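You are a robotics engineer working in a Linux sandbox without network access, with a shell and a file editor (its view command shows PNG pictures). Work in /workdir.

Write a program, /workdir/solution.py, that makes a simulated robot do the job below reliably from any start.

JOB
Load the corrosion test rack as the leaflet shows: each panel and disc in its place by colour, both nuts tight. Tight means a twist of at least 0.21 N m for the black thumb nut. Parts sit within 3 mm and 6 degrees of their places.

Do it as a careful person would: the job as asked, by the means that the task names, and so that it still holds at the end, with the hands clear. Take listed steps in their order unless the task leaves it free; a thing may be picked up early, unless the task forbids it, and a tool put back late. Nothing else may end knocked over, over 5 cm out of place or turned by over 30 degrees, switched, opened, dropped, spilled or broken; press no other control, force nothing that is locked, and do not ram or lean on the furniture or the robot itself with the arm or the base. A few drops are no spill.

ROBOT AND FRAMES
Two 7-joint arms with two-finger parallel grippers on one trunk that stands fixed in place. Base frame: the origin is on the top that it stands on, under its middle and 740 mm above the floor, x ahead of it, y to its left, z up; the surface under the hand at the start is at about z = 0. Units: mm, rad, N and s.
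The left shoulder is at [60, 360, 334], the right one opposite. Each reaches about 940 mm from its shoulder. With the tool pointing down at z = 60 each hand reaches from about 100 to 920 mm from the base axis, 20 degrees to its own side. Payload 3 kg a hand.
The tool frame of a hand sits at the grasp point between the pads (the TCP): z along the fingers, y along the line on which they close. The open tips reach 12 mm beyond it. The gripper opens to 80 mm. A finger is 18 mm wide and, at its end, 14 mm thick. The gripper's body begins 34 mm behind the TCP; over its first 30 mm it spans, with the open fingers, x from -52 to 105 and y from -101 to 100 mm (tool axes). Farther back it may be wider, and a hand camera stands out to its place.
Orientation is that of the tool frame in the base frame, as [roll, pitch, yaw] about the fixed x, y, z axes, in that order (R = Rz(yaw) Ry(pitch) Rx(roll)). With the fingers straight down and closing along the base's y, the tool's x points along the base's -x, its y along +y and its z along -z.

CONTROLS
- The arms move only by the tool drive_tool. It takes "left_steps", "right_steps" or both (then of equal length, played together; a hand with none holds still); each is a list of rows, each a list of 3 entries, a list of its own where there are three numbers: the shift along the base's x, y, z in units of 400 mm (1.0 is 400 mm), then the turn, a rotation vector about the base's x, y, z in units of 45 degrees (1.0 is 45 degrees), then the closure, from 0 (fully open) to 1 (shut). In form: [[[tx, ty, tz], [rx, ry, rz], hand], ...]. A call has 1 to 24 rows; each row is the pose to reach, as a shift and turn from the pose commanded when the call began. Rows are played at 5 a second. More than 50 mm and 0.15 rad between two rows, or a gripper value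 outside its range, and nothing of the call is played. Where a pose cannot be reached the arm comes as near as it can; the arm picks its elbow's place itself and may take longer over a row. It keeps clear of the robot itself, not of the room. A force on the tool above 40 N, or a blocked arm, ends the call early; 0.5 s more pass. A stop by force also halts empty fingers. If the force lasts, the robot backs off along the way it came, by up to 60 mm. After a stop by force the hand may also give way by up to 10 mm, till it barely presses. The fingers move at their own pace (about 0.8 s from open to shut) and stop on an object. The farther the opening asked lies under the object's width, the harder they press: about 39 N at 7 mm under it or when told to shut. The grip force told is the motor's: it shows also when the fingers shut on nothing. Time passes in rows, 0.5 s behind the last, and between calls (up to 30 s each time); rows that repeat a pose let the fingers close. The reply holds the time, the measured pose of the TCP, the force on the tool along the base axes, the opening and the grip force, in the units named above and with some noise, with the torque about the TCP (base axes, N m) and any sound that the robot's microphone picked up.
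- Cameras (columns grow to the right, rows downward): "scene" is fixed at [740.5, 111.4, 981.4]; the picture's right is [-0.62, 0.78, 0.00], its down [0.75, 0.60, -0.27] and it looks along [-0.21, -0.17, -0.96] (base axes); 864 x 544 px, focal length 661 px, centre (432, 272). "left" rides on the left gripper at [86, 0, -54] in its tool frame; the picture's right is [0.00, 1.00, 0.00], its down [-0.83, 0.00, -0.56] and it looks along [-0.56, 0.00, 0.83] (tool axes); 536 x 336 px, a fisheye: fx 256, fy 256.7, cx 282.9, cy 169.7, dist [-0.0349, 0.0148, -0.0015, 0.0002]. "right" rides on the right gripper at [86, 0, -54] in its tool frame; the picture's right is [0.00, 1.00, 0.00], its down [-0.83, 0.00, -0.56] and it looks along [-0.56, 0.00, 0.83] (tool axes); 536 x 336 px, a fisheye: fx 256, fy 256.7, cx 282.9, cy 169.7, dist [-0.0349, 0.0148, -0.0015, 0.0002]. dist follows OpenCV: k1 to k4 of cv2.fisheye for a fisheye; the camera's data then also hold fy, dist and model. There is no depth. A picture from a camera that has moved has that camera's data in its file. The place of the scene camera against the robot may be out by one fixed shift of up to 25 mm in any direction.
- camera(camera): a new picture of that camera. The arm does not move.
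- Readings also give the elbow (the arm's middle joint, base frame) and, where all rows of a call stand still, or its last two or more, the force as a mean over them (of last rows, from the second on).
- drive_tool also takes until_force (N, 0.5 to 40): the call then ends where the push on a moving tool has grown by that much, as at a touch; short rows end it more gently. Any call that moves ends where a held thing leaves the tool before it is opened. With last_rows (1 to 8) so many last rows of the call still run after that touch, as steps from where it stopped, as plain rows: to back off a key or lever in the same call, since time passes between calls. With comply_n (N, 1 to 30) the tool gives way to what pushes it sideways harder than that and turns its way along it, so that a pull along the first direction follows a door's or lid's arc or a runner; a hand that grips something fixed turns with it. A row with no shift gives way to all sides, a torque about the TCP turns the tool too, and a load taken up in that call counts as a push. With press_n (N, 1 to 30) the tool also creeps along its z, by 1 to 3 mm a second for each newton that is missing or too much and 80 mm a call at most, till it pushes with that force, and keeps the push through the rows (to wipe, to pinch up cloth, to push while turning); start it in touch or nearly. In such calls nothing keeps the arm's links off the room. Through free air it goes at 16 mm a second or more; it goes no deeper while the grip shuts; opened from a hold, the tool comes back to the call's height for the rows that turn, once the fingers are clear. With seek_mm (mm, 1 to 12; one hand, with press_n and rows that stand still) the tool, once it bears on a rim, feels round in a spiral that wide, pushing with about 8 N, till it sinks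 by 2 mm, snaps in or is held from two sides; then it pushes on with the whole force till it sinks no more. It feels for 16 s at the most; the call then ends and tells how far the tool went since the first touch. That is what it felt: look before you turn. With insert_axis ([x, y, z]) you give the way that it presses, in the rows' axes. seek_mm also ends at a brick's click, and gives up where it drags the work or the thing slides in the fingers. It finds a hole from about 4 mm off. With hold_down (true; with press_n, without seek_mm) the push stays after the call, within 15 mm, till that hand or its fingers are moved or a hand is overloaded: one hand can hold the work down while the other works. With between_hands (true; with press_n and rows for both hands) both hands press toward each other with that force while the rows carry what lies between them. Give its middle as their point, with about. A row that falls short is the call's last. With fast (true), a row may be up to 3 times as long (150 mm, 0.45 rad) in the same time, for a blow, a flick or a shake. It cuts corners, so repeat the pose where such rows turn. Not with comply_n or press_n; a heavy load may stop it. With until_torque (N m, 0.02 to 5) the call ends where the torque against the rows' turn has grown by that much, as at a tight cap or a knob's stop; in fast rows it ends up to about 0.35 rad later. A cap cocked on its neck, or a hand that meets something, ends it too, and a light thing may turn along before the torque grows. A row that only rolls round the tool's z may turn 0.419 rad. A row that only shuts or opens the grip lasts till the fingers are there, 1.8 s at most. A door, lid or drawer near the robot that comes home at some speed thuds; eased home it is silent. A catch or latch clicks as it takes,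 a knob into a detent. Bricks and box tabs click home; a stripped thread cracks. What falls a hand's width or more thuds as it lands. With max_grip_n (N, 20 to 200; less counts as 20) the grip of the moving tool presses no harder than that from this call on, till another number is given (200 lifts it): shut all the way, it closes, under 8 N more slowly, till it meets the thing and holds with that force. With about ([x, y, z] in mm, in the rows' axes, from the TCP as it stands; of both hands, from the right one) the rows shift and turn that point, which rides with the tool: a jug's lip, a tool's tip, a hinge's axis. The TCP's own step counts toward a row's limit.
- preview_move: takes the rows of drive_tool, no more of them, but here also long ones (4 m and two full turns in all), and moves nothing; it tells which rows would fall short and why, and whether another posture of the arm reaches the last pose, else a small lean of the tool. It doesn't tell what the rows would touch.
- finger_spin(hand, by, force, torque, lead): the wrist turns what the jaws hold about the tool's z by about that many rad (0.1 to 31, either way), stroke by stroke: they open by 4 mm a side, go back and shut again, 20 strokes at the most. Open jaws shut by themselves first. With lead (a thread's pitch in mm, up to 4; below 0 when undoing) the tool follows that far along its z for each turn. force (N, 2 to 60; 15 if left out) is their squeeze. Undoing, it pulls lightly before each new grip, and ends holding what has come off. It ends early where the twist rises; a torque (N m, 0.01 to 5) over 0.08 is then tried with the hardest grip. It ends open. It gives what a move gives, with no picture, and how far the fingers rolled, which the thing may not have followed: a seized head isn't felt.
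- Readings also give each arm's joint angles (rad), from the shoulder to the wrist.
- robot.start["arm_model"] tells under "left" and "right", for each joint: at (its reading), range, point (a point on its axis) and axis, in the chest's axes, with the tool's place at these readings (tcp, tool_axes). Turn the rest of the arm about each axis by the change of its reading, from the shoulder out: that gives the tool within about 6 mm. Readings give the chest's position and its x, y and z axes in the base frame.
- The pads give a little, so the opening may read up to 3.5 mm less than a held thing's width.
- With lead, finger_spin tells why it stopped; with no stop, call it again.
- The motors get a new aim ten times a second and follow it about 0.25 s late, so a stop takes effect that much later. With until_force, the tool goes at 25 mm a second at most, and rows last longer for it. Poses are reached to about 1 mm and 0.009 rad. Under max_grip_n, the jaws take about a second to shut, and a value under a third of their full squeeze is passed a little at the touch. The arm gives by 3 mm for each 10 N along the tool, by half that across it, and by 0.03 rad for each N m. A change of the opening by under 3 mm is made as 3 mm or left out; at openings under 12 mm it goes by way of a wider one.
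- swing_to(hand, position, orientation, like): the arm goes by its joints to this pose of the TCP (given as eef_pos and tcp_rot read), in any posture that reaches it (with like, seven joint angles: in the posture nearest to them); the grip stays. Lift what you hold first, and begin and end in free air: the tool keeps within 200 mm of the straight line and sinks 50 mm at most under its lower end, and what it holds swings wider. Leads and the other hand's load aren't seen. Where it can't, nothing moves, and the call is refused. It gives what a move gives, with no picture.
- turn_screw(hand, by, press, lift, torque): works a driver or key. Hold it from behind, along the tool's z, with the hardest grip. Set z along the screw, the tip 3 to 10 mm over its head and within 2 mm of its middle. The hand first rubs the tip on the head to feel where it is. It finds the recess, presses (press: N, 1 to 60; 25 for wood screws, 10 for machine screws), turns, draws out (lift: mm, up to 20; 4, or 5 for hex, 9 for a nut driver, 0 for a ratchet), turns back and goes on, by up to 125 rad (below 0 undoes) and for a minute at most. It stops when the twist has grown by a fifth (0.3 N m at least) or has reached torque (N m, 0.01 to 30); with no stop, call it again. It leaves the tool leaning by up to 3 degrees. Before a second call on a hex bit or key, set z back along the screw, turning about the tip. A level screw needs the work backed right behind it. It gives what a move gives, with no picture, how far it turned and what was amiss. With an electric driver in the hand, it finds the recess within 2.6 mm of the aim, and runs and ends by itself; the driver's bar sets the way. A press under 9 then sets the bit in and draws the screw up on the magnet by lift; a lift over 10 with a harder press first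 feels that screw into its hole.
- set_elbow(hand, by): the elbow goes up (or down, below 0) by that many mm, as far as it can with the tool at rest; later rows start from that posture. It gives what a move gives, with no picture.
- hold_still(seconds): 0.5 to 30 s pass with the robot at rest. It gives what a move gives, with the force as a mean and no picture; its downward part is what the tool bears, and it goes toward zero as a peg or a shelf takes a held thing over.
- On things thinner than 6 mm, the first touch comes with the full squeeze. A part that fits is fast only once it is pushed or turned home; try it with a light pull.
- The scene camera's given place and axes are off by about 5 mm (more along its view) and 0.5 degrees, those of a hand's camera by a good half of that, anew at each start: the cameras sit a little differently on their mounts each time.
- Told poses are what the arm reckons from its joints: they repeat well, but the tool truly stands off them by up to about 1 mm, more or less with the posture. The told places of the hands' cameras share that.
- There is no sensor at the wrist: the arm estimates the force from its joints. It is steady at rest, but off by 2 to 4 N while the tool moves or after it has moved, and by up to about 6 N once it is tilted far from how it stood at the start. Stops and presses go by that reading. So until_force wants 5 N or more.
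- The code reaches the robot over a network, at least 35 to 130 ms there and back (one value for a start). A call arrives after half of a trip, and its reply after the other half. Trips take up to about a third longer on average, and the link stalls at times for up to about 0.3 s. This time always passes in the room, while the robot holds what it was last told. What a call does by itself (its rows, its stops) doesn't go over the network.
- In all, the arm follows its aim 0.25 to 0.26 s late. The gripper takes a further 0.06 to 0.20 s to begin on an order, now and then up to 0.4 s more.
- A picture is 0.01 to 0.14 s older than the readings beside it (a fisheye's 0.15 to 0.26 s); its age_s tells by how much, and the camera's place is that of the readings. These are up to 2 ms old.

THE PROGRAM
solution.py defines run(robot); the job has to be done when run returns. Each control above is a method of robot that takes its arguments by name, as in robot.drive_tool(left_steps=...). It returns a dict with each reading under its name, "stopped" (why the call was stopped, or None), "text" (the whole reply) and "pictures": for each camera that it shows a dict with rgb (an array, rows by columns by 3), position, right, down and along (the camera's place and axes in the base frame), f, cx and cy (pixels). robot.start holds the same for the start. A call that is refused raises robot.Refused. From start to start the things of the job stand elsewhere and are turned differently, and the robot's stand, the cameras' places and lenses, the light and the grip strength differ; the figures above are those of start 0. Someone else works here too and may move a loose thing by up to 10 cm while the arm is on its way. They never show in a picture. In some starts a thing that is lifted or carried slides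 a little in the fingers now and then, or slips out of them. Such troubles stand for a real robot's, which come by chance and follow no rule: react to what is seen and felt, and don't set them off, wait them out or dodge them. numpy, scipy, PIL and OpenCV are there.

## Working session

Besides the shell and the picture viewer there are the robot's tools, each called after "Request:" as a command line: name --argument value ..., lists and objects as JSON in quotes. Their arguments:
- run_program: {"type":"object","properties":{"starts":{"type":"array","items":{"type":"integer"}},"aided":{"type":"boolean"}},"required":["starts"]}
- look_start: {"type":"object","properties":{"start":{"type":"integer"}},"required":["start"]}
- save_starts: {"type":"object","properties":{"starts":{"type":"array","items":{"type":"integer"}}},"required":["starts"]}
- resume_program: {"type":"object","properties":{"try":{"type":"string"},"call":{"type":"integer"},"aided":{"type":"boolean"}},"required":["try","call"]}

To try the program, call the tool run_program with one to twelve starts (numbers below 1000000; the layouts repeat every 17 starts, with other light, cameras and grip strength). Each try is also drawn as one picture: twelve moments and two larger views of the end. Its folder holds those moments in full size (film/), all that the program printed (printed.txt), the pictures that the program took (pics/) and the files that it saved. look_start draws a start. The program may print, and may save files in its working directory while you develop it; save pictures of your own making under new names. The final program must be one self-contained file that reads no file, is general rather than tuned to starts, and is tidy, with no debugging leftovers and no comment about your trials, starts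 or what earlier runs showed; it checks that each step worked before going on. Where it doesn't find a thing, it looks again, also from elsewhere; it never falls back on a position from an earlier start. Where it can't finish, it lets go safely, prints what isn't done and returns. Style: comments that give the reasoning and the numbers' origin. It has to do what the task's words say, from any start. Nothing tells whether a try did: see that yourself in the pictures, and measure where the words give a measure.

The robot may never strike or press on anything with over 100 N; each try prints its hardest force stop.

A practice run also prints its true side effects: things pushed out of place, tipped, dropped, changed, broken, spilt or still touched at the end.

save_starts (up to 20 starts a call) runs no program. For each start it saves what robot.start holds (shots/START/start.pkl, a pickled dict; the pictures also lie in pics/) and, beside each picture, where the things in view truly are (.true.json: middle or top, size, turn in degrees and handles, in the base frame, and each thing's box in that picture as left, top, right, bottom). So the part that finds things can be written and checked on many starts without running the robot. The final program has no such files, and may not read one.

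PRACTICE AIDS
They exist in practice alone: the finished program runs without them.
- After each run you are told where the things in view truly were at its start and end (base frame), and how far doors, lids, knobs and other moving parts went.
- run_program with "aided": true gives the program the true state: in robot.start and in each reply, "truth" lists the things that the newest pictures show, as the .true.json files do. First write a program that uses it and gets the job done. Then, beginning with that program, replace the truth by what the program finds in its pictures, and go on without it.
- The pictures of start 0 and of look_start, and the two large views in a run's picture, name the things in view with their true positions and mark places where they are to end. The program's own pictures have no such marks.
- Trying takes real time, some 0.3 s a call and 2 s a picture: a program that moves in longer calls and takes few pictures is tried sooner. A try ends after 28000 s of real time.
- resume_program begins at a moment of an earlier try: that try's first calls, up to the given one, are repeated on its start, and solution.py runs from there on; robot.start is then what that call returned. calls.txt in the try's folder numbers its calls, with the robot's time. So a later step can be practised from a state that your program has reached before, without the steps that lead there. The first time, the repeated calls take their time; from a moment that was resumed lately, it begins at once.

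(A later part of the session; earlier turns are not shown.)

```bash
cd /workdir && cat src/c_view.py src/d_fit.py
```

```text
# ---------------------------------------------------------------- pictures

# The angle of each colour's chroma (see View.tint), how far that strays, and the least length that counts.
# The wood lies at 51 degrees and a length of 0.33, the metals and the funnel at 0.75 and more.
HUES = {"red": (2, 20, 0.2), "copper": (38, 16, 0.52), "orange": (52, 26, 0.55), "brass": (73, 14, 0.48),
        "green": (145, 35, 0.2), "blue": (-125, 35, 0.2)}


class View:
    """One picture with its camera. The told camera place is corrected by mount, its colours by cast."""

    def __init__(self, picture, mount=None, cast=0.0):
        u, _, vt = np.linalg.svd(np.array([picture[k] for k in ("right", "down", "along")], float).T)
        self.told = shift(*picture["position"])
        self.told[:3, :3] = u @ vt
        self.pose = self.told if mount is None else self.told @ mount
        self.focal = np.array([picture["f"], picture.get("fy", picture["f"])], float)
        self.centre = np.array([picture["cx"], picture["cy"]], float)
        self.dist = picture["dist"] if picture.get("model") == "fisheye" else None
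        self.cast = cast
        self.hand = []      # what shows of the hand that carries the camera
        self.bench = None
        self.rgb = np.asarray(picture["rgb"])
        self.smooth = cv2.GaussianBlur(self.rgb.astype(np.float32), (0, 0), 0.7)
        self.cache = {}

    @property
    def eye(self):
        return self.pose[:3, 3]

    def project(self, P):
        q = (np.asarray(P, float) - self.eye) @ self.pose[:3, :3]
        if self.dist is None:
            return q[..., :2] / np.maximum(q[..., 2:], 1.0) * self.focal + self.centre
        r = np.hypot(q[..., 0], q[..., 1]) + 1e-9
        theta = np.minimum(np.arctan2(r, q[..., 2]), 1.5)
        bent = theta * np.polyval([*self.dist[::-1], 1], theta ** 2)
        return q[..., :2] * (bent / r)[..., None] * self.focal + self.centre

    def inside(self, uv, border=5):
        """Whether the pixels lie in the picture; a fisheye's goes black beyond about 1.05 rad."""
        size = np.array(self.rgb.shape[1::-1])
        ok = ((uv > border) & (uv < size - 1 - border)).all(-1)
        if self.dist is not None:
            ok &= np.linalg.norm((uv - self.centre) / self.focal, axis=-1) < 1.02
        return ok

    def pixel_size(self, point):
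        return np.linalg.norm(point - self.eye) / self.focal[0]

    def sees(self, P, own=(), others=()):
        """Which points are in the picture, hidden neither by their own thing nor by others or the hand.

        These count as 1 mm larger: beside their outlines an edge can't be told from them.
        """
        ok = self.inside(self.project(P))
        Q = P[ok][:, None]
        length = np.linalg.norm(self.eye - Q, axis=2, keepdims=True)
        back = (self.eye - Q) / length
        # Things lie within 180 mm of the point, the fingers 50 to 140 mm from the camera.
        near = np.minimum(np.r_[0.7, 1.5, np.arange(2.5, 180, 2.5)][:, None], length - 25)
        far = np.maximum(length - np.arange(50, 140, 2.5)[:, None], 0.7)
        free = (distance(own, Q + back * near, 0.5) > -0.15).all(1)
        for things, steps in ((others, near), (self.hand, far)):
            free &= (distance(things, Q + back * steps, 1.5) > np.where(steps[..., 0] < 6, -1, 1)).all(1)
        ok[ok] = free
        return ok

    def outline(self, thing, others=(), spacing=3.0):
        """Visible edge points of a thing, spacing pixels apart, and their normals in the picture."""
        P, D = thing.edges(self.eye, spacing * self.pixel_size(thing.place))
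        along = self.project(P + 0.1 * D) - self.project(P)
        # An edge that points at the eye has no direction in the picture.
        ok = np.linalg.norm(along, axis=1) > 0.025 / self.pixel_size(thing.place)
        ok[ok] = self.sees(P[ok], [thing], others)
        return P[ok], unit(along[ok])[:, ::-1] * [1, -1]

    def silhouette(self, part, others=()):
        """Visible points that show within a part's outline, such that show just beyond it, and its size in pixels."""
        rim, ray = part.rim(), unit(part.place - self.eye)
        uv = self.project(rim).astype(np.float32)
        hull = cv2.convexHull(uv, returnPoints=False)[:, 0]
        corners = rim[np.r_[hull, hull[0]]]
        way = np.r_[0, np.cumsum(np.linalg.norm(np.cross(np.diff(corners, axis=0), ray), axis=1))]
        P = np.array([np.interp(np.arange(32) * way[-1] / 32, way, c) for c in corners.T]).T
        middle = P.mean(0)
        out = unit(np.cross(np.roll(P, 1, 0) - np.roll(P, -1, 0), ray))
        out *= np.sign((out * (P - middle)).sum()) * 2.5 * max(1.0, self.pixel_size(middle))
        P = np.vstack([middle + 0.55 * (P - middle), middle + 0.85 * (P - middle), P + out])
        seen = self.sees(P, others=others) if others else np.ones(96, bool)
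        return P[:64][seen[:64]], P[64:][seen[64:]], np.sqrt(cv2.contourArea(uv[hull]))

    def hull(self, P):
        """1 within the convex hull of the points, whose sides are curved in a fisheye's picture."""
        mask = np.zeros(self.rgb.shape[:2], np.uint8)
        rays = (unit(P - self.eye) @ self.pose[:3, :3]).astype(np.float32)
        P, rays = P[rays[:, 2] > 0.2], rays[rays[:, 2] > 0.2]
        if len(P) > 2:
            corners = P[cv2.convexHull(rays[:, :2] / rays[:, 2:], returnPoints=False)[:, 0]]
            sides = np.linspace(corners, np.roll(corners, -1, 0), 30, axis=1).reshape(-1, 3)
            cv2.fillPoly(mask, [self.project(sides).astype(np.int32)], 1)
        return mask

    def masks(self):
        """1 where the picture shows the scene and not the hand; 1 where it shows the table and not the room."""
        if "masks" not in self.cache:
            def without(mask, things):
                for thing in things:
                    for solid in thing.solids:
                        mask = mask > self.hull(apply(thing.pose @ solid.at, solid.skin(12)))
                return cv2.erode(mask.astype(np.uint8), np.ones((5, 5)))

            scene = without(self.inside(np.dstack(np.meshgrid(*map(np.arange, self.rgb.shape[1::-1])))), self.hand)
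            table = without(self.hull(self.bench.table_top(20).reshape(-1, 3)), self.bench.walls)
            self.cache["masks"] = scene, scene & table
        return self.cache["masks"]

    def chroma(self):
        """For each pixel the log ratios of red to green and of green to blue, which shade leaves as they are."""
        logs = np.log(self.smooth + 8)
        return logs[..., :2] - logs[..., 1:]

    def tint(self, colour):
        """Two values of 0 to 1 for each pixel: how much it has that colour, and whether it can tell at all.

        Chroma counts from the mat's, which takes out the camera's cast. Its mean, the warmth, is
        0.22 for the wood, 0.1 for the spacers and 0.05 for what else is white, grey or black.
        """
        if colour not in self.cache:
            def above(value, limit, blur):
                return np.clip((value - limit) / blur + 0.5, 0, 1)

            rg, gb = np.moveaxis(self.chroma() - self.cast, -1, 0)
            scene, table = self.masks()
            if colour in HUES:
                hue, spread, least = HUES[colour]
                off = np.abs((np.degrees(np.arctan2(gb, rg)) - hue + 180) % 360 - 180)
                tint = above(spread, off, 8) * above(np.hypot(rg, gb), least, 0.1)
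            else:
                green = np.ascontiguousarray(self.rgb[..., 1])
                light = np.log((self.smooth[..., 1] + 8) / (cv2.medianBlur(green, 121) + 8.0))
                warmth = cv2.GaussianBlur((rg + gb) / 2, (0, 0), 0.8)
                plain = above(0.16, np.abs(warmth), 0.04) * above(0.14, np.abs(rg - gb), 0.06)
                # A white part's shaded side is little more than half as bright as its surroundings.
                pale, dark = above(warmth, 0.028, 0.02) * above(light, -0.65, 0.3), above(-0.38, light, 0.15)
                # Where the mat borders on something warm, blurred pixels pass through white.
                near = np.ones((7, 7))
                pale *= np.maximum(above(cv2.erode(warmth, near), 0.028, 0.02),
                                   above(0.17, cv2.dilate(warmth, near), 0.03))
                # Where they mirror a lamp, black plastic turns grey and steel even pale.
                sheen = pale * table * (above(-0.2, light, 0.1) if colour == "black" else 1)
                tint = plain * (pale if colour == "white" else np.maximum(dark, sheen))
            telling = scene
            if colour == "white":
                # The floor, the leaflet and the robot are white, too. So is the mat's label, which still
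                # counts for a quarter, because a spacer that stands on it may hardly show beside it.
                label = self.hull(apply(self.bench.mat.pose @ LABEL.at, LABEL.skin(12)))
                telling = table * (1 - 0.75 * cv2.dilate(label, np.ones((3, 3))))
            self.cache[colour] = np.dstack([tint * telling, telling]).astype(np.float32)
        return self.cache[colour]

    def tensor(self, blur):
        """Colour gradients as a structure tensor (xx, xy, yy), relative to the local brightness."""
        if blur not in self.cache:
            image = cv2.GaussianBlur(np.sqrt(self.rgb.astype(np.float32) + 8) * 24, (0, 0), blur)
            gx, gy = (cv2.Sobel(image, -1, *d, ksize=3, scale=blur / 8) for d in ((1, 0), (0, 1)))
            self.cache[blur] = np.dstack([(gx * gx).sum(2), (gx * gy).sum(2), (gy * gy).sum(2)])
        return self.cache[blur]

    def support(self, P, normals, blur=1.0):
        """0 to 1 for each point: how clearly the picture has an edge of that direction there."""
        xx, xy, yy = np.moveaxis(sample(self.tensor(blur), self.project(P)), -1, 0)
        nx, ny = normals[..., 0], normals[..., 1]
        across = np.maximum(xx * nx * nx + 2 * xy * nx * ny + yy * ny * ny, 0)
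        clear = np.maximum(np.sqrt(across) - np.sqrt(np.maximum(xx + yy - across, 0)), 0)
        return clear / (clear + 5.0)

    def offsets(self, P, normals, reach):
        """How far along each normal the picture's edge lies, in pixels, and how strong it is."""
        s = np.arange(-reach - 1.0, reach + 1.01, 0.25)
        line = self.project(P)[:, None] + s[:, None] * normals[:, None]
        beside = (normals[:, ::-1] * [1, -1])[:, None]
        profile = sum(sample(self.smooth, line + k * beside, cv2.INTER_CUBIC) for k in (-1, 0, 1)) / 3
        slope, s = np.linalg.norm(profile[:, 4:] - profile[:, :-4], axis=2), s[2:-2]
        a, b, c = slope[:, :-2], slope[:, 1:-1], slope[:, 2:]
        # Of several peaks the strong and near one is meant.
        merit = np.where((b >= a) & (b > c), b, 0) * np.exp(-0.5 * (s[1:-1] / reach) ** 2)
        pick = np.arange(len(P)), merit.argmax(1)
        a, b, c = a[pick], b[pick], c[pick]
        fine = np.clip(0.125 * (a - c) / np.minimum(a - 2 * b + c, -1e-6), -0.25, 0.25)
        return s[1:-1][pick[1]] + fine, np.where(merit[pick] > 0, b, 0)

    def evidence(self, P, normals, origin, reach):
        """Normal equations (H, g) for the twist about origin that puts the points on their edges."""
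        if len(P) < 6:
            return np.zeros((6, 6)), np.zeros(6)
        miss, strength = self.offsets(P, normals, reach)
        uv = self.project(P)
        pull = np.stack([((self.project(P + 0.05 * e) - uv) * normals).sum(1) / 0.05 for e in (X, Y, Z)], 1)
        J = np.hstack([pull, np.cross(P - origin, pull)])
        # Camera grain makes slopes of about 4 grey levels. Neighbours share their errors,
        # so a point counts as good to 1 px only; those far off the rest count less (Cauchy).
        weight = strength ** 2 / (strength ** 2 + 12.0 ** 2) / (1 + (miss / (0.35 * reach)) ** 2)
        return (J.T * weight) @ J, J.T @ (weight * miss)


def sample(image, uv, how=cv2.INTER_LINEAR):
    flat = uv.reshape(-1, 2).astype(np.float32)
    rows = np.pad(flat, ((0, 512 - len(flat) % 512), (0, 0))).reshape(-1, 512, 2)
    values = cv2.remap(image, rows, None, how)
    return values.reshape(-1, *image.shape[2:])[:len(flat)].reshape(uv.shape[:-1] + image.shape[2:])


# ---------------------------------------------------------------- fitting shapes to pictures

def prior(frame, shifts, degrees):
    """The information matrix of a pose known to these tolerances along and about frame's axes."""
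    R = np.kron(np.eye(2), frame[:3, :3])
    return R @ np.diag(1 / np.r_[shifts, np.radians(degrees)] ** 2) @ R.T


def fit(thing, views, known, others=(), reaches=(3, 3, 2, 2, 1.5, 1.5)):
    """The thing moved onto its edges in the views, held to its present pose by known."""
    around = thing.pose
    if isinstance(thing.solids[0], Turned):
        # No picture shows how a round thing is turned about its axis, so that stays as it is.
        known = known + prior(around, [np.inf] * 3, (np.inf, np.inf, 0.05))
    for n, reach in enumerate(reaches):
        if n % 3 == 0:
            outlines = [view.outline(thing, others) for view in views]
            outlines = [(apply(inv(thing.pose), P), normals) for P, normals in outlines]
        H, g = known.copy(), known @ twist_to(thing.pose, around)
        for view, (P, normals) in zip(views, outlines):
            dH, dg = view.evidence(apply(thing.pose, P), normals, thing.place, reach)
            H, g = H + dH, g + dg
        thing = thing.at(nudge(thing.pose, np.linalg.solve(H, g)))
    return thing


def slide(thing, views, shifts, others=(), slack=0.0):
    """The thing at that of the shifts where the views support its edges best, and that support.

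    Edges count that lie about slack (mm) off.
    """
    total, count = np.zeros(len(shifts)), 0
    for view in views:
        blur = min((1.0, 1.6, 2.5, 4.0), key=lambda b: abs(b - slack / view.pixel_size(thing.place)))
        P, normals = view.outline(thing, others, spacing=3.0 * blur)
        keep = slice(None, None, 1 + len(P) // 250)
        P, normals = P[keep], normals[keep]
        if len(P):
            total += view.support(P + shifts[:, None], normals, blur).sum(1)
            count += len(P)
    best = total.argmax()
    return thing.at(shift(*shifts[best]) @ thing.pose), total[best] / (count + 8)


def cover(part, views, shifts, others=()):
    """The part at that of the shifts where it covers its colour best, and how well.

    That is the share of its silhouette that has the colour, less the share of what lies just round it.
    """
    sums = np.zeros((2, len(shifts), 2))
    for view in views:
        *zones, size = view.silhouette(part, others)
        for total, P in zip(sums, zones):
            total += size * sample(view.tint(part.colour), view.project(P + shifts[:, None])).sum(1)
    # The constants stand for a third of a small silhouette, so that a mere glimpse proves nothing.
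    within, beyond = sums[..., 0] / (sums[..., 1] + [[300], [150]])
    best = (within - beyond).argmax()
    return part.at(shift(*shifts[best]) @ part.pose), within[best] - beyond[best]


def grid(reach, step, heights=(0,)):
    side = np.arange(-np.floor(reach / step), np.floor(reach / step) + 1) * step
    return np.array(list(itertools.product(side, side, heights)), float)


def agreement(thing, views, others=()):
    return slide(thing, views, np.zeros((1, 3)), others)[1]


def calibrate(rack, views, others=()):
    """The camera's true seat on the hand (as a correction to the told one), and the rack.

    The views show the rack from different sides, so an error of the seat moves it differently
    in each. The task gives that error as about 3 mm and 0.3 degrees; twice that is allowed.
    """
    mount = np.eye(4)
    level = prior(np.eye(4), (50, 50, 1.0), (0.1, 0.1, 20))
    seat = prior(np.eye(4), (6, 6, 6), (0.6, 0.6, 0.6))
    # Each told pose is off by some tenths of a millimetre of its own, which caps a view's weight.
    wobble = inv(prior(np.eye(4), (0.3, 0.3, 0.3), (0.06, 0.06, 0.06)))
    flat = levelled(rack.pose)
    for n in range(2):
        seen = []
        for view in views:
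            view.pose = view.told @ mount
            near = slide(rack, [view], grid(9, 1.5, (-4, 0, 4)), others)[0] if n == 0 else rack
            near = fit(near, [view], prior(np.eye(4), (5, 5, 5), (1, 1, 2)), others)
            P, normals = view.outline(near, others)
            seen.append((near.pose, view.evidence(P, normals, near.place, 1.5)[0]))
        H, g = np.zeros((12, 12)), np.zeros(12)
        H[:6, :6], g[:6] = level, level @ twist_to(rack.pose, flat)
        H[6:, 6:], g[6:] = seat, seat @ twist_to(mount, np.eye(4))
        for view, (pose, weight) in zip(views, seen):
            weight = inv(inv(weight + 1e-6 * np.eye(6)) + wobble)
            # A camera truly moved by a twist shows the rack moved by the opposite one.
            effect = [twist_to(rack.pose, view.pose @ nudge(np.eye(4), -1e-4 * e) @ inv(view.pose) @ rack.pose) / 1e-4
                      for e in np.eye(6)]
            J = np.hstack([np.eye(6), np.array(effect).T])
            H, g = H + J.T @ weight @ J, g + J.T @ weight @ twist_to(rack.pose, pose)
        step = np.linalg.solve(H, g)
        rack, mount = rack.at(nudge(rack.pose, step[:6])), mount @ nudge(np.eye(4), step[6:])
    for view in views:
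        view.pose = view.told @ mount
    return mount, rack
```

```bash
cd /workdir && cat src/e_find.py
```

```text
# ---------------------------------------------------------------- finding things

CELL = 4.0
# A part that is there has a likeness of about 0.5 to 0.8, an empty place one below 0.25.
SURE, SEEN, LIKELY = 0.55, 0.35, 0.2
# The rack's edges have a support of 0.45 to 0.7, less once it is loaded; a rack that has moved one of 0.2.
RACK_SURE, RACK_SEEN = 0.38, 0.3
score = itemgetter(1)


class Bench:
    """What is known to stand on the table."""

    def __init__(self, mat, shoulders):
        self.mat, self.table, self.fences = mat, make_table(), make_fences()
        self.walls = [make_leaflet(), make_robot(shoulders)]
        self.lay_out(mat.pose)
        self.rack = make_rack().at(mat.pose)
        self.holders = []
        self.loose = []     # parts still to be fitted
        self.fitted = []    # parts on the rack, in its frame

    def lay_out(self, pose):
        """Put the mat at this pose, and with it all that is reckoned from the mat."""
        self.mat.pose = self.table.pose = self.fences.pose = self.walls[0].pose = pose

    def add(self, part):
        """List a loose part, and what it stands in; that may have been listed before."""
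        self.loose.insert(0, part)
        for holder in part.holders():
            self.holders = [old for old in self.holders if np.linalg.norm(old.place - holder.place) > 15] + [holder]

    def may_hold(self, part):
        """Whether there may be a holder under the part. They are fixed, one for each panel and disc of the kit."""
        alike = [holder for holder in self.holders if holder.solids[0] is part.kind.holder]
        return (len(alike) < sum(seat.part.kind is part.kind for seat in leaflet_steps())
                or any(np.linalg.norm(holder.place - part.place) < 6 for holder in alike))

    def parts(self):
        return self.loose + [part.at(self.rack.pose @ part.pose) for part in self.fitted]

    def things(self, but=None):
        fixed = [self.table, self.mat, self.rack, *self.walls]
        return fixed + self.holders + [part for part in self.parts() if part is not but]

    def top(self):
        """The height of the tallest thing that the hands pass over."""
        return max([STUD_TOP] + [part.rim()[:, 2].max() for part in self.parts()])

    def floor(self, P):
        """The height of the top under each point: the table, the mat or the rack's plate."""
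        def over(thing, size):
            return (np.abs(apply(inv(thing.pose), P)[..., :2]) < size / 2).all(-1)

        return np.where(over(self.rack, PLATE_SIZE), PLATE_TOP, np.where(over(self.mat, MAT_SIZE), MAT_TOP, 0.0))

    def table_top(self, cell, low=TABLE_LOW, high=TABLE_HIGH):
        """A grid of points on the table between two corners, which are given in the mat's frame."""
        u, v = np.meshgrid(*(np.arange(a, b + 1, cell) for a, b in zip(low, high)))
        return apply(self.mat.pose, np.dstack([u, v, 0 * u]))

    def ground(self, middle=None, radius=2000.0):
        """A grid of points on the tops, and which of them lie in the open within radius of middle."""
        middle = self.within(self.mat.place if middle is None else middle, 0)
        local = apply(inv(self.mat.pose), middle)[:2]
        P = self.table_top(CELL, *np.clip([local - radius - 60, local + radius + 60], TABLE_LOW, TABLE_HIGH))
        P[..., 2] = self.floor(P)
        return P, (np.linalg.norm((P - middle)[..., :2], axis=-1) < radius) & (distance(self.walls, P + 8 * Z) > 4)

    def within(self, place, margin, low=TABLE_LOW, high=TABLE_HIGH):
        """The nearest place of that height which lies margin inside two corners, given in the mat's frame."""
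        local = apply(inv(self.mat.pose), place)
        local[:2] = np.clip(local[:2], np.add(low, margin), np.subtract(high, margin))
        return apply(self.mat.pose, local)

    def cast(self, views):
        """The chroma of the mat, most of which lies bare, in these views of one camera."""
        P = apply(self.mat.pose, list(itertools.product(range(-130, 131, 12), range(-325, 326, 12), [MAT_TOP + 1])))
        return np.median(np.vstack([sample(view.chroma(), view.project(P[view.sees(P, others=[self.rack])]))
                                    for view in views]), axis=0)


def find_mat(views):
    """The mat, to about 20 mm: the rectangle round which the pictures turn from its blue to the wood's brown."""
    cell = 5.0
    xs, ys = np.arange(-200, 1200, cell), np.arange(-900, 900, cell)
    ground = np.stack([*np.meshgrid(xs, ys), np.full((len(ys), len(xs)), MAT_TOP)], -1)
    warming = np.zeros((2, len(ys), len(xs)), np.float32)
    for view in views:
        uv = view.project(ground)
        red, _, blue = np.moveaxis(np.log(sample(view.smooth, uv) + 8), -1, 0)
        warmth = cv2.GaussianBlur(red - blue, (0, 0), 1.5)
        slope = np.array([cv2.Sobel(warmth, -1, *d, scale=1 / 8) for d in ((1, 0), (0, 1))])
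        slope *= cv2.erode(view.inside(uv).astype(np.uint8), np.ones((7, 7)))
        warming += slope / (np.hypot(*slope) + 0.05)
    rim, _ = make_mat().edges(Z, cell)
    outward = np.sign(rim) * (np.abs(rim) > np.r_[MAT_SIZE / 2 - 0.01, np.inf])
    found = []
    for yaw in range(-90, 90, 2):
        cells = np.round(apply(turn(Z, yaw), rim)[:, 1::-1] / cell).astype(int) + 80
        kernels = np.zeros((2, 161, 161), np.float32)
        kernels[:, cells[:, 0], cells[:, 1]] = apply(turn(Z, yaw), outward)[:, :2].T
        match = sum(cv2.filter2D(w, -1, k, borderType=cv2.BORDER_CONSTANT) for w, k in zip(warming, kernels))
        row, column = np.unravel_index(match.argmax(), match.shape)
        found.append((match.max(), xs[column], ys[row], yaw))
    _, x, y, yaw = max(found)
    return make_mat().at(shift(x, y) @ turn(Z, yaw))


def find_flat(thing, views, reach, degrees, others=()):
    """The mat or the rack within reach (mm) and degrees of where it was thought, and how well the views bear it out."""
    tries = [slide(thing.at(thing.pose @ turn(Z, yaw)), views, grid(reach, 3), others, slack=2.5)
             for yaw in np.arange(-degrees, degrees + 1, 1.5)]
    thing = fit(max(tries, key=score)[0], views, prior(np.eye(4), (5, 5, 0.7), (0.15, 0.15, 2)), others)
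    return thing.at(levelled(thing.pose)), agreement(thing, views, others)


def best(options, count=None):
    """Of pairs of an option and its score, the options that score highest."""
    return [option for option, _ in sorted(options, key=score, reverse=True)[:count]]


def best_views(views, place, count=5):
    """The views that show a place most closely."""
    showing = [view for view in views if view.sees(place[None])[0]]
    return sorted(showing, key=lambda view: view.pixel_size(place))[:count]


def likeness(part, views, others):
    """0 to 1: how well the views bear out the part's edges and colour. If it is there, its cover is 0.5 to 0.95."""
    return agreement(part, views, others) * np.clip(cover(part, views, np.zeros((1, 3)), others)[1] / 0.4 - 0.25, 0, 1)


def rests(kind, colour):
    """The part in each way that it may stand or lie, over the origin of a top at height 0."""
    if kind.holder:
        yield Part(kind, colour, shift(z=-apply(kind.holder.at, kind.holder.low)[2]), held_up=True)
    for tilt in kind.tilts:
        part = Part(kind, colour, turn(Y, tilt))
        yield part.at(raised(part.pose, -part.rim()[:, 2].min()))


def patches(part, views, ground, searched, limit):
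    """The places in ground (a grid of points) over which the views show most of the part's colour."""
    rim = part.rim()
    tops = ground + np.percentile(rim[:, 2], 65) * Z
    side = 2 * int(np.linalg.norm(rim[:, :2], axis=1).max() / CELL) + 1
    shows, total = np.zeros((2, *searched.shape), np.float32)
    for view in views:
        tint, clear = np.moveaxis(sample(view.tint(part.colour), view.project(tops)), -1, 0)
        area = cv2.boxFilter(tint / np.maximum(clear, 0.25), -1, (side, side), normalize=False)
        weight = cv2.blur(clear, (side, side)) * (400 / np.linalg.norm(tops - view.eye, axis=-1)) ** 3
        # By their roots, so that what all views show counts for more than what only one does.
        shows += weight * np.sqrt(np.maximum(area, 0))
        total += weight
    # Smoothed, so that of the places which take in a whole patch its middle comes first.
    area = cv2.GaussianBlur((CELL * shows / (total + 0.1)) ** 2, (0, 0), max(1, side / 6)) * searched
    least = 0.1 * cv2.contourArea(cv2.convexHull(rim[:, :2].astype(np.float32)))
    for _ in range(limit):
        if area.max() < least:
            break
        place = ground[np.unravel_index(area.argmax(), area.shape)]
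        area[np.linalg.norm((ground - place)[..., :2], axis=-1) < 1.3 * part.kind.reach] = 0
        yield place


def settle(part, views, others, loose=False):
    """The part fitted to its edges, and its likeness. Unless loose it keeps to its rest's height and tilt."""
    known = prior(np.eye(4), (6, 6, 6), (12, 12, 12)) if loose else prior(np.eye(4), (6, 6, 0.5), (0.7, 0.7, 12))
    others = others + part.holders()
    part = fit(part, views, known, others, reaches=(5, 4, 3, 3, 2, 2, 2, 1.5, 1.5))
    return part, likeness(part, views, others)


def lean(part, views, others, floor):
    """The part as it may lean on something over a top at that height, and its likeness.

    All its attitudes are tried, some 6 mm apart at its ends. Silhouettes sort them, then edges do.
    """
    kind, tries = part.kind, []
    step = min(22.5, np.degrees(6 / np.linalg.norm(kind.rim, axis=1).max()))
    for tilt, yaw, spin in itertools.product(np.arange(step, 90 + step if kind.reversible else 180, step),
                                             np.arange(0, 360, step), (0, 90) if kind is PANEL else (0,)):
        trial = Part(kind, part.colour, shift(*part.place[:2]) @ turn(Z, yaw) @ turn(Y, tilt) @ turn(Z, spin))
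        trial = trial.at(raised(trial.pose, floor - trial.rim()[:, 2].min()))
        tries.append(cover(trial, views, grid(0.6 * kind.reach, 0.2 * kind.reach, (0, 4, 8))))
    tries = [slide(trial, views, grid(2.5, 1.25, (-2, 0, 2)), others, slack=1.3) for trial in best(tries, 60)]
    part, like = max((settle(trial, views, others, loose=True) for trial in best(tries, 10)), key=score)
    # A free pose fits any picture a little better than one at rest. Without a known prop it is hard to believe.
    P = part.skin(3)
    propped = distance(others, P[P[:, 2] > P[:, 2].min() + 5]).min(initial=np.inf) < 2.5
    return part, like - (0.05 if propped else 0.15)


def gaping(tube, views):
    """Above 0 if the views bear out that the tube's top is its open end, below 0 if they show the opposite.

    The bore's edge has a support of about 0.6 on an open end, and next to none on a closed one.
    """
    total = 0.0
    for view, side in itertools.product(views, (1, -1)):
        end = tube.pose @ shift(z=side * TUBE.half)
        if angle(view.eye - end[:3, 3], side * tube.axis) < 70:
            bore = Thing("bore", [Turned([(0, 0), (12, 0), (0, 0.1)])], end)
            total += side * (agreement(bore, [view]) - 0.3)
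    return total


def roughly(rest, place, views):
    """The part in this rest near a place, to about a millimetre, and how well it covers its colour there.

    Silhouettes lead to it from afar; among those that do nearly as well as the best, edges decide.
    """
    reach = rest.kind.reach
    tries = [cover(rest.at(shift(*place) @ turn(Z, yaw) @ rest.pose), views, grid(reach, reach / 6))
             for yaw in rest.headings()]
    most = max(map(score, tries))
    tries = [slide(part, views, grid(5, 1.25), slack=1.3) for part, share in tries if share > most - 0.15 > 0]
    return max(tries, key=score)[0] if tries else None, most


def find_parts(kind, colour, count, views, bench, *area):
    """The parts in an area (see Bench.ground) that aren't listed yet, each with its likeness, the best first.

    It is count of them that are expected. Only if fewer are sure, it tries such that lean on something.
    """
    ground, searched = bench.ground(*area)
    searched &= distance(bench.parts(), ground + 8 * Z) > 4
    things, likes, covers = bench.things(), {}, {}

    def consider(part, like):
        # It can't lie inside another thing, but a panel may stick in a holder's slot in any way.
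        # Lifted off what it rests on, it is at most off by a millimetre.
        solid = [thing for thing in things if thing.name != "holder" or not (part.held_up or kind is PANEL)]
        gaps = distance(solid, part.skin(3) + 1.5 * Z)
        free = gaps.min() > -4 and (gaps < -0.8).mean() < 0.1 and apart([*bench.parts(), part])[-1] is part
        if free and (not part.held_up or bench.may_hold(part)):
            likes[part] = like

    for rest in rests(kind, colour):
        if kind.reversible and rest.tilt > 1 and not area and len(ranked(likes, SURE)) >= count:
            break
        rough, possible = {}, searched & (ground[..., 2] == MAT_TOP) if rest.held_up else searched
        for place in patches(rest, views, ground, possible, 4 * count + 16):
            near = best_views(views, place + rest.place)
            part, share = roughly(rest, place, near) if len(near) > 1 else (None, 0)
            if part:
                covers[part] = share
                rough[part] = likeness(part, near, things)
        for part in ranked(rough, 0.05)[:count + 4]:
            # Beside the edge of the mat or the plate it may stand on either top.
            for floor in [MAT_TOP] if rest.held_up else np.unique(bench.floor(part.place + grid(6, 6))):
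                start = part.at(raised(part.pose, floor + rest.place[2] - part.place[2]))
                consider(*settle(start, best_views(views, part.place), things))
    # From close by, a part that leans by 35 degrees can still look surely upright.
    sure = [part for part in ranked(likes, SURE) if part.held_up or not area or likes[part] > SURE + 0.1]
    if len(sure) < count:
        for part in apart(sure + ranked(likes, SEEN) + ranked(covers, 0.25))[len(sure):count + 1]:
            consider(*lean(part, best_views(views, part.place), things, bench.floor(part.rim()).min()))
    return [(part, likes[part]) for part in ranked(likes, LIKELY)]


def ranked(scores, least):
    """The parts that score above least, the best first, one for each place."""
    return apart(sorted((part for part in scores if scores[part] > least), key=scores.get, reverse=True))


def apart(parts):
    """The parts without those that lie at the place of an earlier one."""
    kept = []
    for part in parts:
        if all(np.hypot(*(part.place - other.place)[:2]) > 1.8 * min(part.kind.solid.high[1], other.kind.solid.high[1])
               for other in kept if other.colour == part.colour):
            kept.append(part)
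    return kept
```

```bash
cd /workdir && cat np1.py && cat mc.py && cat dev/hooks.py && cat dev/log.py
```

```text
# the NO PLAN states of run 027: restore, and say why
from tools import *
import sys,time,glob,types,re
g=src(); globals().update(g)
KINDS={k.name:k for k in (PANEL,DISC,SPACER,NUT,TUBE,FUNNEL,CUP)}
def job_at(run,n):
    s=int(run.split('start')[1]); st=load(s%17); rb=types.SimpleNamespace(start=st); job=Job.__new__(Job); job.robot=rb; job.arms=[Arm(rb,k) for k in PARKS]
    N=sorted(int(f.split('/s')[-1][:-4]) for f in glob.glob(f'runs/{run}/s*.pkl')); k=max(k for k in N if k<=n); s=pk(f'runs/{run}/s{k:03d}.pkl')
    b=job.bench=Bench(make_mat().at(s['mat']),[a.shoulder for a in job.arms]); b.rack=b.rack.at(s['rack'])
    b.loose=[Part(KINDS[k],c,T,h) for k,c,T,h in s['loose']]; b.fitted=[Part(KINDS[k],c,T) for k,c,T in s['fitted']]
    for name,T in s['holders']: b.holders.append(Thing('holder',[(PANEL if T[2,3]>30 else DISC).holder],T) if name=='holder' else Part(CUP,'white',T))
    job.todo=list(leaflet_steps()); job.done=[]; job.shunned=[]; job.denied=[]; job.parked=set(); job.confirmed=None
    return job
def cases(prefix='027'):
    for f in sorted(glob.glob(f'runs/{prefix}_*/log.txt')):
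        n=0
        for l in open(f):
            if l[0]=='#': n=int(l[1:].split()[0])
            if l.startswith('>> NO PLAN'): yield f.split('/')[1],n,l.strip()
def part_of(job,l):
    w=l.split(); colour,kind=w[4],KINDS[w[5]]; P=[float(x) for x in re.search(r'\[([^]]*)\]',l).group(1).split()]
    c=[p for p in job.bench.loose if p.kind is kind and p.colour==colour]
    if c: return min(c,key=lambda p:np.linalg.norm(p.place-P))
    ax=unit([float(x) for x in re.search(r'z\[([^]]*)\]',l).group(1).split()])
    p=Part(kind,colour,shift(*P)@turn(Z,heading(ax))@turn(Y,angle(ax,Z))); job.bench.add(p); return p
def plot(job,part,sc=1.0):
    b=job.bench; im=np.full((440,820,3),255,np.uint8); M=inv(b.mat.pose)
    def px(P): q=apply(M,P); return np.c_[q[:,1]+400,q[:,0]+240].astype(int)
    for th,c in [(b.mat,(200,220,230)),(b.rack,(150,150,150))]+[(h,(0,160,0)) for h in b.holders]+[(p,(0,0,255)) for p in b.parts()]+[(part,(255,0,0))]:
        for s in th.solids[:1]: cv2.polylines(im,[cv2.convexHull(px(apply(th.pose@s.at,s.skin(5))).astype(np.int32))],True,c,2)
    cv2.line(im,(100,30),(750,30),(0,0,0),1)
    for a in job.arms: cv2.circle(im,tuple(int(x) for x in px(a.shoulder[None])[0]),110,(0,0,0),1)
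    return im
if __name__=='__main__':
  ims=[]
  for run,n,l in cases():
    job=job_at(run,n); p=part_of(job,l); sp=Space(job.bench,p); why=Counter()
    for arm,gr in grasps(job.arms,p):
        if not sp.body_clear(gr.pose,6): why['leaflet' if distance(job.bench.walls[:1],apply(gr.pose,sp.body)).min()<6 else 'body-large' if distance(sp.large,apply(gr.pose,sp.body)).min()<6 else 'body-small']+=1
        elif not sp.admit(gr,1.5,False): why['fingers']+=1
        elif min(arm.room(gr.pose),arm.room(raised(gr.pose,130)))<=0.1: why['reach']+=1
        else: why['onward']+=1
    print(run,n,p.name,apply(inv(job.bench.mat.pose),p.place).round(),round(p.tilt),dict(why))
    im=plot(job,p); cv2.putText(im,f'{run[-3:]}:{n}',(5,430),0,1,(0,0,0),2); ims.append(im)
  montage(ims,'m.png',3,0.55)
# Monte Carlo of landing places: which have no plan
from np1 import *
from multiprocessing import Pool
import pickle
cv2.setNumThreads(1)
RUNS=[f'041_start{s}' for s in (134,145,147,148,149,150,152,153,154)]
def case(i):
    rng=np.random.default_rng(i); run=RUNS[i%len(RUNS)]
    n=0; picks=[]
    for l in open(f'runs/{run}/log.txt'):
        if l[0]=='#': n=int(l[1:].split()[0])
        if l.startswith('>> PICKED') and l.split()[4] in ('disc','spacer','nut'): picks.append((n,l))
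    n,l=picks[rng.integers(len(picks))]; job=job_at(run,n); b=job.bench; old=part_of(job,'>> x '+l[3:]); b.loose.remove(old)
    job.todo=job.todo[len(b.fitted):]; goal=apply(b.rack.pose,job.todo[0].part.place); things=b.things()
    def gap(p): return distance(things,p.skin(2.5)+0.3*Z).min()
    def stand(p):
        r=p.rim(); return p.at(raised(p.pose,(b.floor(r)-r[:,2]).max()))
    while True:
        P=old.place+(goal-old.place)*rng.uniform(0,1.1)+rng.normal(0,45,3)
        tilt=0 if old.kind is DISC else rng.choice([0,90,90] if old.kind is SPACER else [0,90,180])
        p=stand(Part(old.kind,old.colour,shift(*P[:2])@turn(Z,rng.uniform(0,360))@turn(Y,tilt)))
        if not np.allclose(b.within(p.place,15),p.place) or abs(b.floor(p.place)-p.rim()[:,2].min())>1 or gap(p)<0: continue
        if (tilt==90 and rng.random()<0.7) or rng.random()<0.2:
            for k in range(100):
                q=p.at(p.pose@shift(y=2))
                if gap(q)<0 or b.floor(q.place)!=b.floor(p.place) or not np.allclose(b.within(q.place,15),q.place): break
                p=q
        b.add(p); return job,p
def one(i):
    job,p=case(i); b=job.bench; t=time.time(); ok=any(job.plans(p,job.todo[0])); how='plan' if ok else 'NONE'
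    if not ok:
        r=next(job.pushes(p,job.todo[0]),None)
        if r: how='push'; ok=True
    if not ok:
        for q in list(b.loose):
            if q is not p and np.linalg.norm(q.place-p.place)<120:
                b.loose.remove(q); ok=any(job.plans(p,job.todo[0])); b.loose.append(q)
                if ok and any(job.plans(q,job.seat_for(q))): how='neighbour'; break
    return i,p.kind.name,round(p.tilt),how,apply(inv(b.rack.pose),p.place).round().astype(int).tolist(),len(b.fitted),round(heading(apply(inv(b.rack.pose),p.place+p.axis)-apply(inv(b.rack.pose),p.place))%180),round(time.time()-t)
if __name__=='__main__':
    ids=range(int(sys.argv[1])) if len(sys.argv)==2 else map(int,sys.argv[1:])
    with Pool(2) as pool:
        for r in pool.imap_unordered(one,ids,1): print(r,flush=True)


import traceback
def _wrap(owner, name, after):
    f = getattr(owner, name) if not isinstance(owner, dict) else owner[name]
    def g(*a, **k):
        t = time.process_time()
        try: r = f(*a, **k)
        except (Mishap, Hopeless) as e:
            log(f'>> {name} raised {e}'); raise
        try: after(r, time.process_time() - t, *a, **k)
        except Exception: log(traceback.format_exc())
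        return r
    if isinstance(owner, dict): owner[name] = g
    else: setattr(owner, name, g)
def _p(p): return None if p is None else f'{p.name} {fmt(p.pose)}' + (' H' if getattr(p, 'held_up', 0) else '')
def _th(job, arm):
    T = [t for t in (job.robot.truth or []) if arm.held.kind.name in t['name']]
    c = apply(arm.pose, arm.held.place)
    if not T: return ''
    t = min(T, key=lambda t: np.linalg.norm(np.array(t['centre']) - c))
    return f"TRUE held {apply(inv(arm.pose), t['centre']).round(1)} tilt {t.get('tilt')}" if np.linalg.norm(np.array(t['centre']) - c) < 20 else ''
_G = globals(); _last = {}
def _keep(key):
    def f(r, *a, **k): _last.setdefault(key, []).append(r); del _last[key][:-4]
    return f
_wrap(_G, 'likeness', _keep('like')); _wrap(_G, 'agreement', _keep('agree'))
_L = lambda k, n: ' '.join(f'{x:.2f}' for x in _last.get(k, [])[-n:])
_wrap(_G, 'find_parts', lambda r, t, kind, colour, *a, **k: log(f'>> find {colour} {kind.name} {t:.0f}s', '; '.join(f'{l:.2f} {p.place.round().astype(int).tolist()} t{p.tilt:.0f}' + 'H' * p.held_up for p, l in r if l > 0.3 or p is r[0][0])))
_wrap(_G, 'find_flat', lambda r, t, *a, **k: log(f'>> flat {t:.0f}s', _p(r[0]), round(r[1], 2)))
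_wrap(_G, 'calibrate', lambda r, t, *a, **k: log('>> mount', ftw(twist_to(np.eye(4), r[0])), _p(r[1])))
_wrap(Job, 'inspect', lambda r, t, job, part, *a: log('>> inspect', _p(part), '->', _p(r)))
_wrap(Job, 'pick', lambda r, t, job, part, seat: log(f'>> NO PLAN {t:.0f}s', _p(part)) if r is None else log(f'>> PICKED {t:.0f}s', _p(part), r[0].side, 'stage', r[1], 'held', fmt(r[0].held.pose)))
_wrap(Job, 'sight', lambda r, t, job, arm: log('>> sight', fmt(arm.held.pose), 'agree', _L('agree', 3), r, _p(job.bench.rack), _th(job, arm)))
_wrap(Job, 'standing', lambda r, t, job, seat, views: views and log('>> SEATED', seat.name, len(views), ftw(twist_to(job.bench.rack.pose @ seat.settled.pose, r[0].pose)), _L('like', 2), r[2]))
_wrap(Job, 'recognise', lambda r, t, job, part, views, listed: log('>> recognise', _p(part), '->', fmt(r.pose), _L('like', 1)))
_wrap(Job, 'lower', lambda r, t, job, arm, seat, *a: log('>> LOWER', seat.name, r))
_wrap(Job, 'hand_over', lambda r, t, job, arm: log('>> HANDED', r.side, fmt(r.held.pose)))
_wrap(Job, 'wrench', lambda r, t, job, arm, *a: log('>> twist', round(r, 2)))
_wrap(_G, 'lean', lambda r, t, *a: log(f'>> lean {t:.0f}s', _p(r[0]), round(r[1], 2)))
_wrap(_G, 'gaping', lambda r, t, *a: log('>> gaping', round(r, 2), _L('agree', 2)))
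_wrap(Job, 'set_down', lambda r, t, job, arm, *s: log('>> SET DOWN', _p(job.bench.loose[0])))
_look = Job.look
def _look2(job, arm):
    v = _look(job, arm); b = job.bench
    pickle.dump(dict(mount=arm.mount, cast=arm.cast, holders=[(h.name, h.pose) for h in b.holders], tool=arm.pose, gap=arm.gap, mat=b.mat.pose, rack=b.rack.pose, held=None if arm.held is None else (arm.held.kind.name, arm.held.colour, arm.held.pose),
                     loose=[(p.kind.name, p.colour, p.pose, p.held_up) for p in b.loose], fitted=[(p.kind.name, p.colour, p.pose) for p in b.fitted]), open(f's{job.robot.n:03d}.pkl', 'wb'))
    return v
Job.look = _look2
_print = print
def print(*a):
    log('>> PRINT', *a); _print(*a)
_run = run
def run(robot):
    try: _run(Spy(robot))
    except Exception:
        log(traceback.format_exc()); _print(traceback.format_exc()[-700:])
_jobrun = Job.run
def _jobrun2(job):
    try: _jobrun(job)
    except (Hopeless, Mishap): raise
    except Exception:
        log(traceback.format_exc()); raise
Job.run = _jobrun2


import pickle, time, os
_LOG = open('log.txt', 'w', buffering=1) if os.path.basename(os.getcwd()) != 'workdir' else None
def log(*a):
    _LOG.write(" ".join(map(str, a)) + "\n") if _LOG else None
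class Spy:
    def __init__(s, robot):
        s._r = robot; s.start = robot.start; s.Refused = robot.Refused; s.n = 0; s.gaps = {}; s.truth = robot.start.get('truth'); s.t = 0
    def __getattr__(s, name):
        f = getattr(s._r, name)
        def call(**kw):
            s.n += 1
            try: r = f(**kw)
            except s.Refused as e:
                log(f'#{s.n} {name} REFUSED', e); raise
            if r.get('truth'): s.truth = r['truth']
            s.t = r.get('t', s.t)
            if name == 'camera':
                p = dict(r['pictures'][kw['camera']]); p['truth'] = r.get('truth'); p['gap'] = getattr(s, 'gaps', {}).get(kw['camera']); p['side'] = kw['camera']
                p['jpg'] = cv2.imencode('.png', p.pop('rgb'))[1]
                pickle.dump(p, open(f'p{s.n:03d}.pkl', 'wb')); log(f'#{s.n} camera {kw["camera"]}')
                return r
            if 'left_finger_gap' in r: s.gaps = {k: r[k + '_finger_gap'] for k in ('left', 'right')}
            h = kw.get('hand') or ('left' if 'left_steps' in kw else 'right')
            o = ' '.join(f'{k}={np.round(v, 2).tolist() if not isinstance(v, (str, bool)) else v}' for k, v in kw.items() if not k.endswith('_steps') and k != 'hand')
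            if h + '_eef_pos' in r:
                extra = {k: v for k, v in r.items() if (not k.startswith(('left', 'right', 'chest', 'stop')) and k not in ('t', 'text', 'pictures', 'truth', 'stopped'))}
                why = (r["stopped"] or "").split("; the commanded")[0].replace('the force on the tool changed by as much as was asked', 'TOUCH').replace(f' ({h} hand)', '')
                log(f'#{s.n} t{r["t"]:.0f} {name[:5]} {h[0]} n{len(kw.get(h + "_steps", []))} {o} p{r[h + "_eef_pos"]} F{r[h + "_contact_force"]} T{r[h + "_torque"][2]} q{[round(x, 1) for x in r[h + "_joint angles"]]} gap{r[h + "_finger_gap"]}/{r[h + "_gripper_force"]:.0f} {why} {extra or ""}')
            elif 'fall short' in r['text']: log(f'#{s.n} {name} {r["text"][:160]}')
            return r
        return call
def fmt(T):
    return f'[{T[0,3]:.1f} {T[1,3]:.1f} {T[2,3]:.1f}] z[{T[0,2]:.2f} {T[1,2]:.2f} {T[2,2]:.2f}] h{heading(T[:3,0]):.1f}'
def ftw(t): return f'{t[:3].round(2)} {np.degrees(t[3:]).round(2)}'
```

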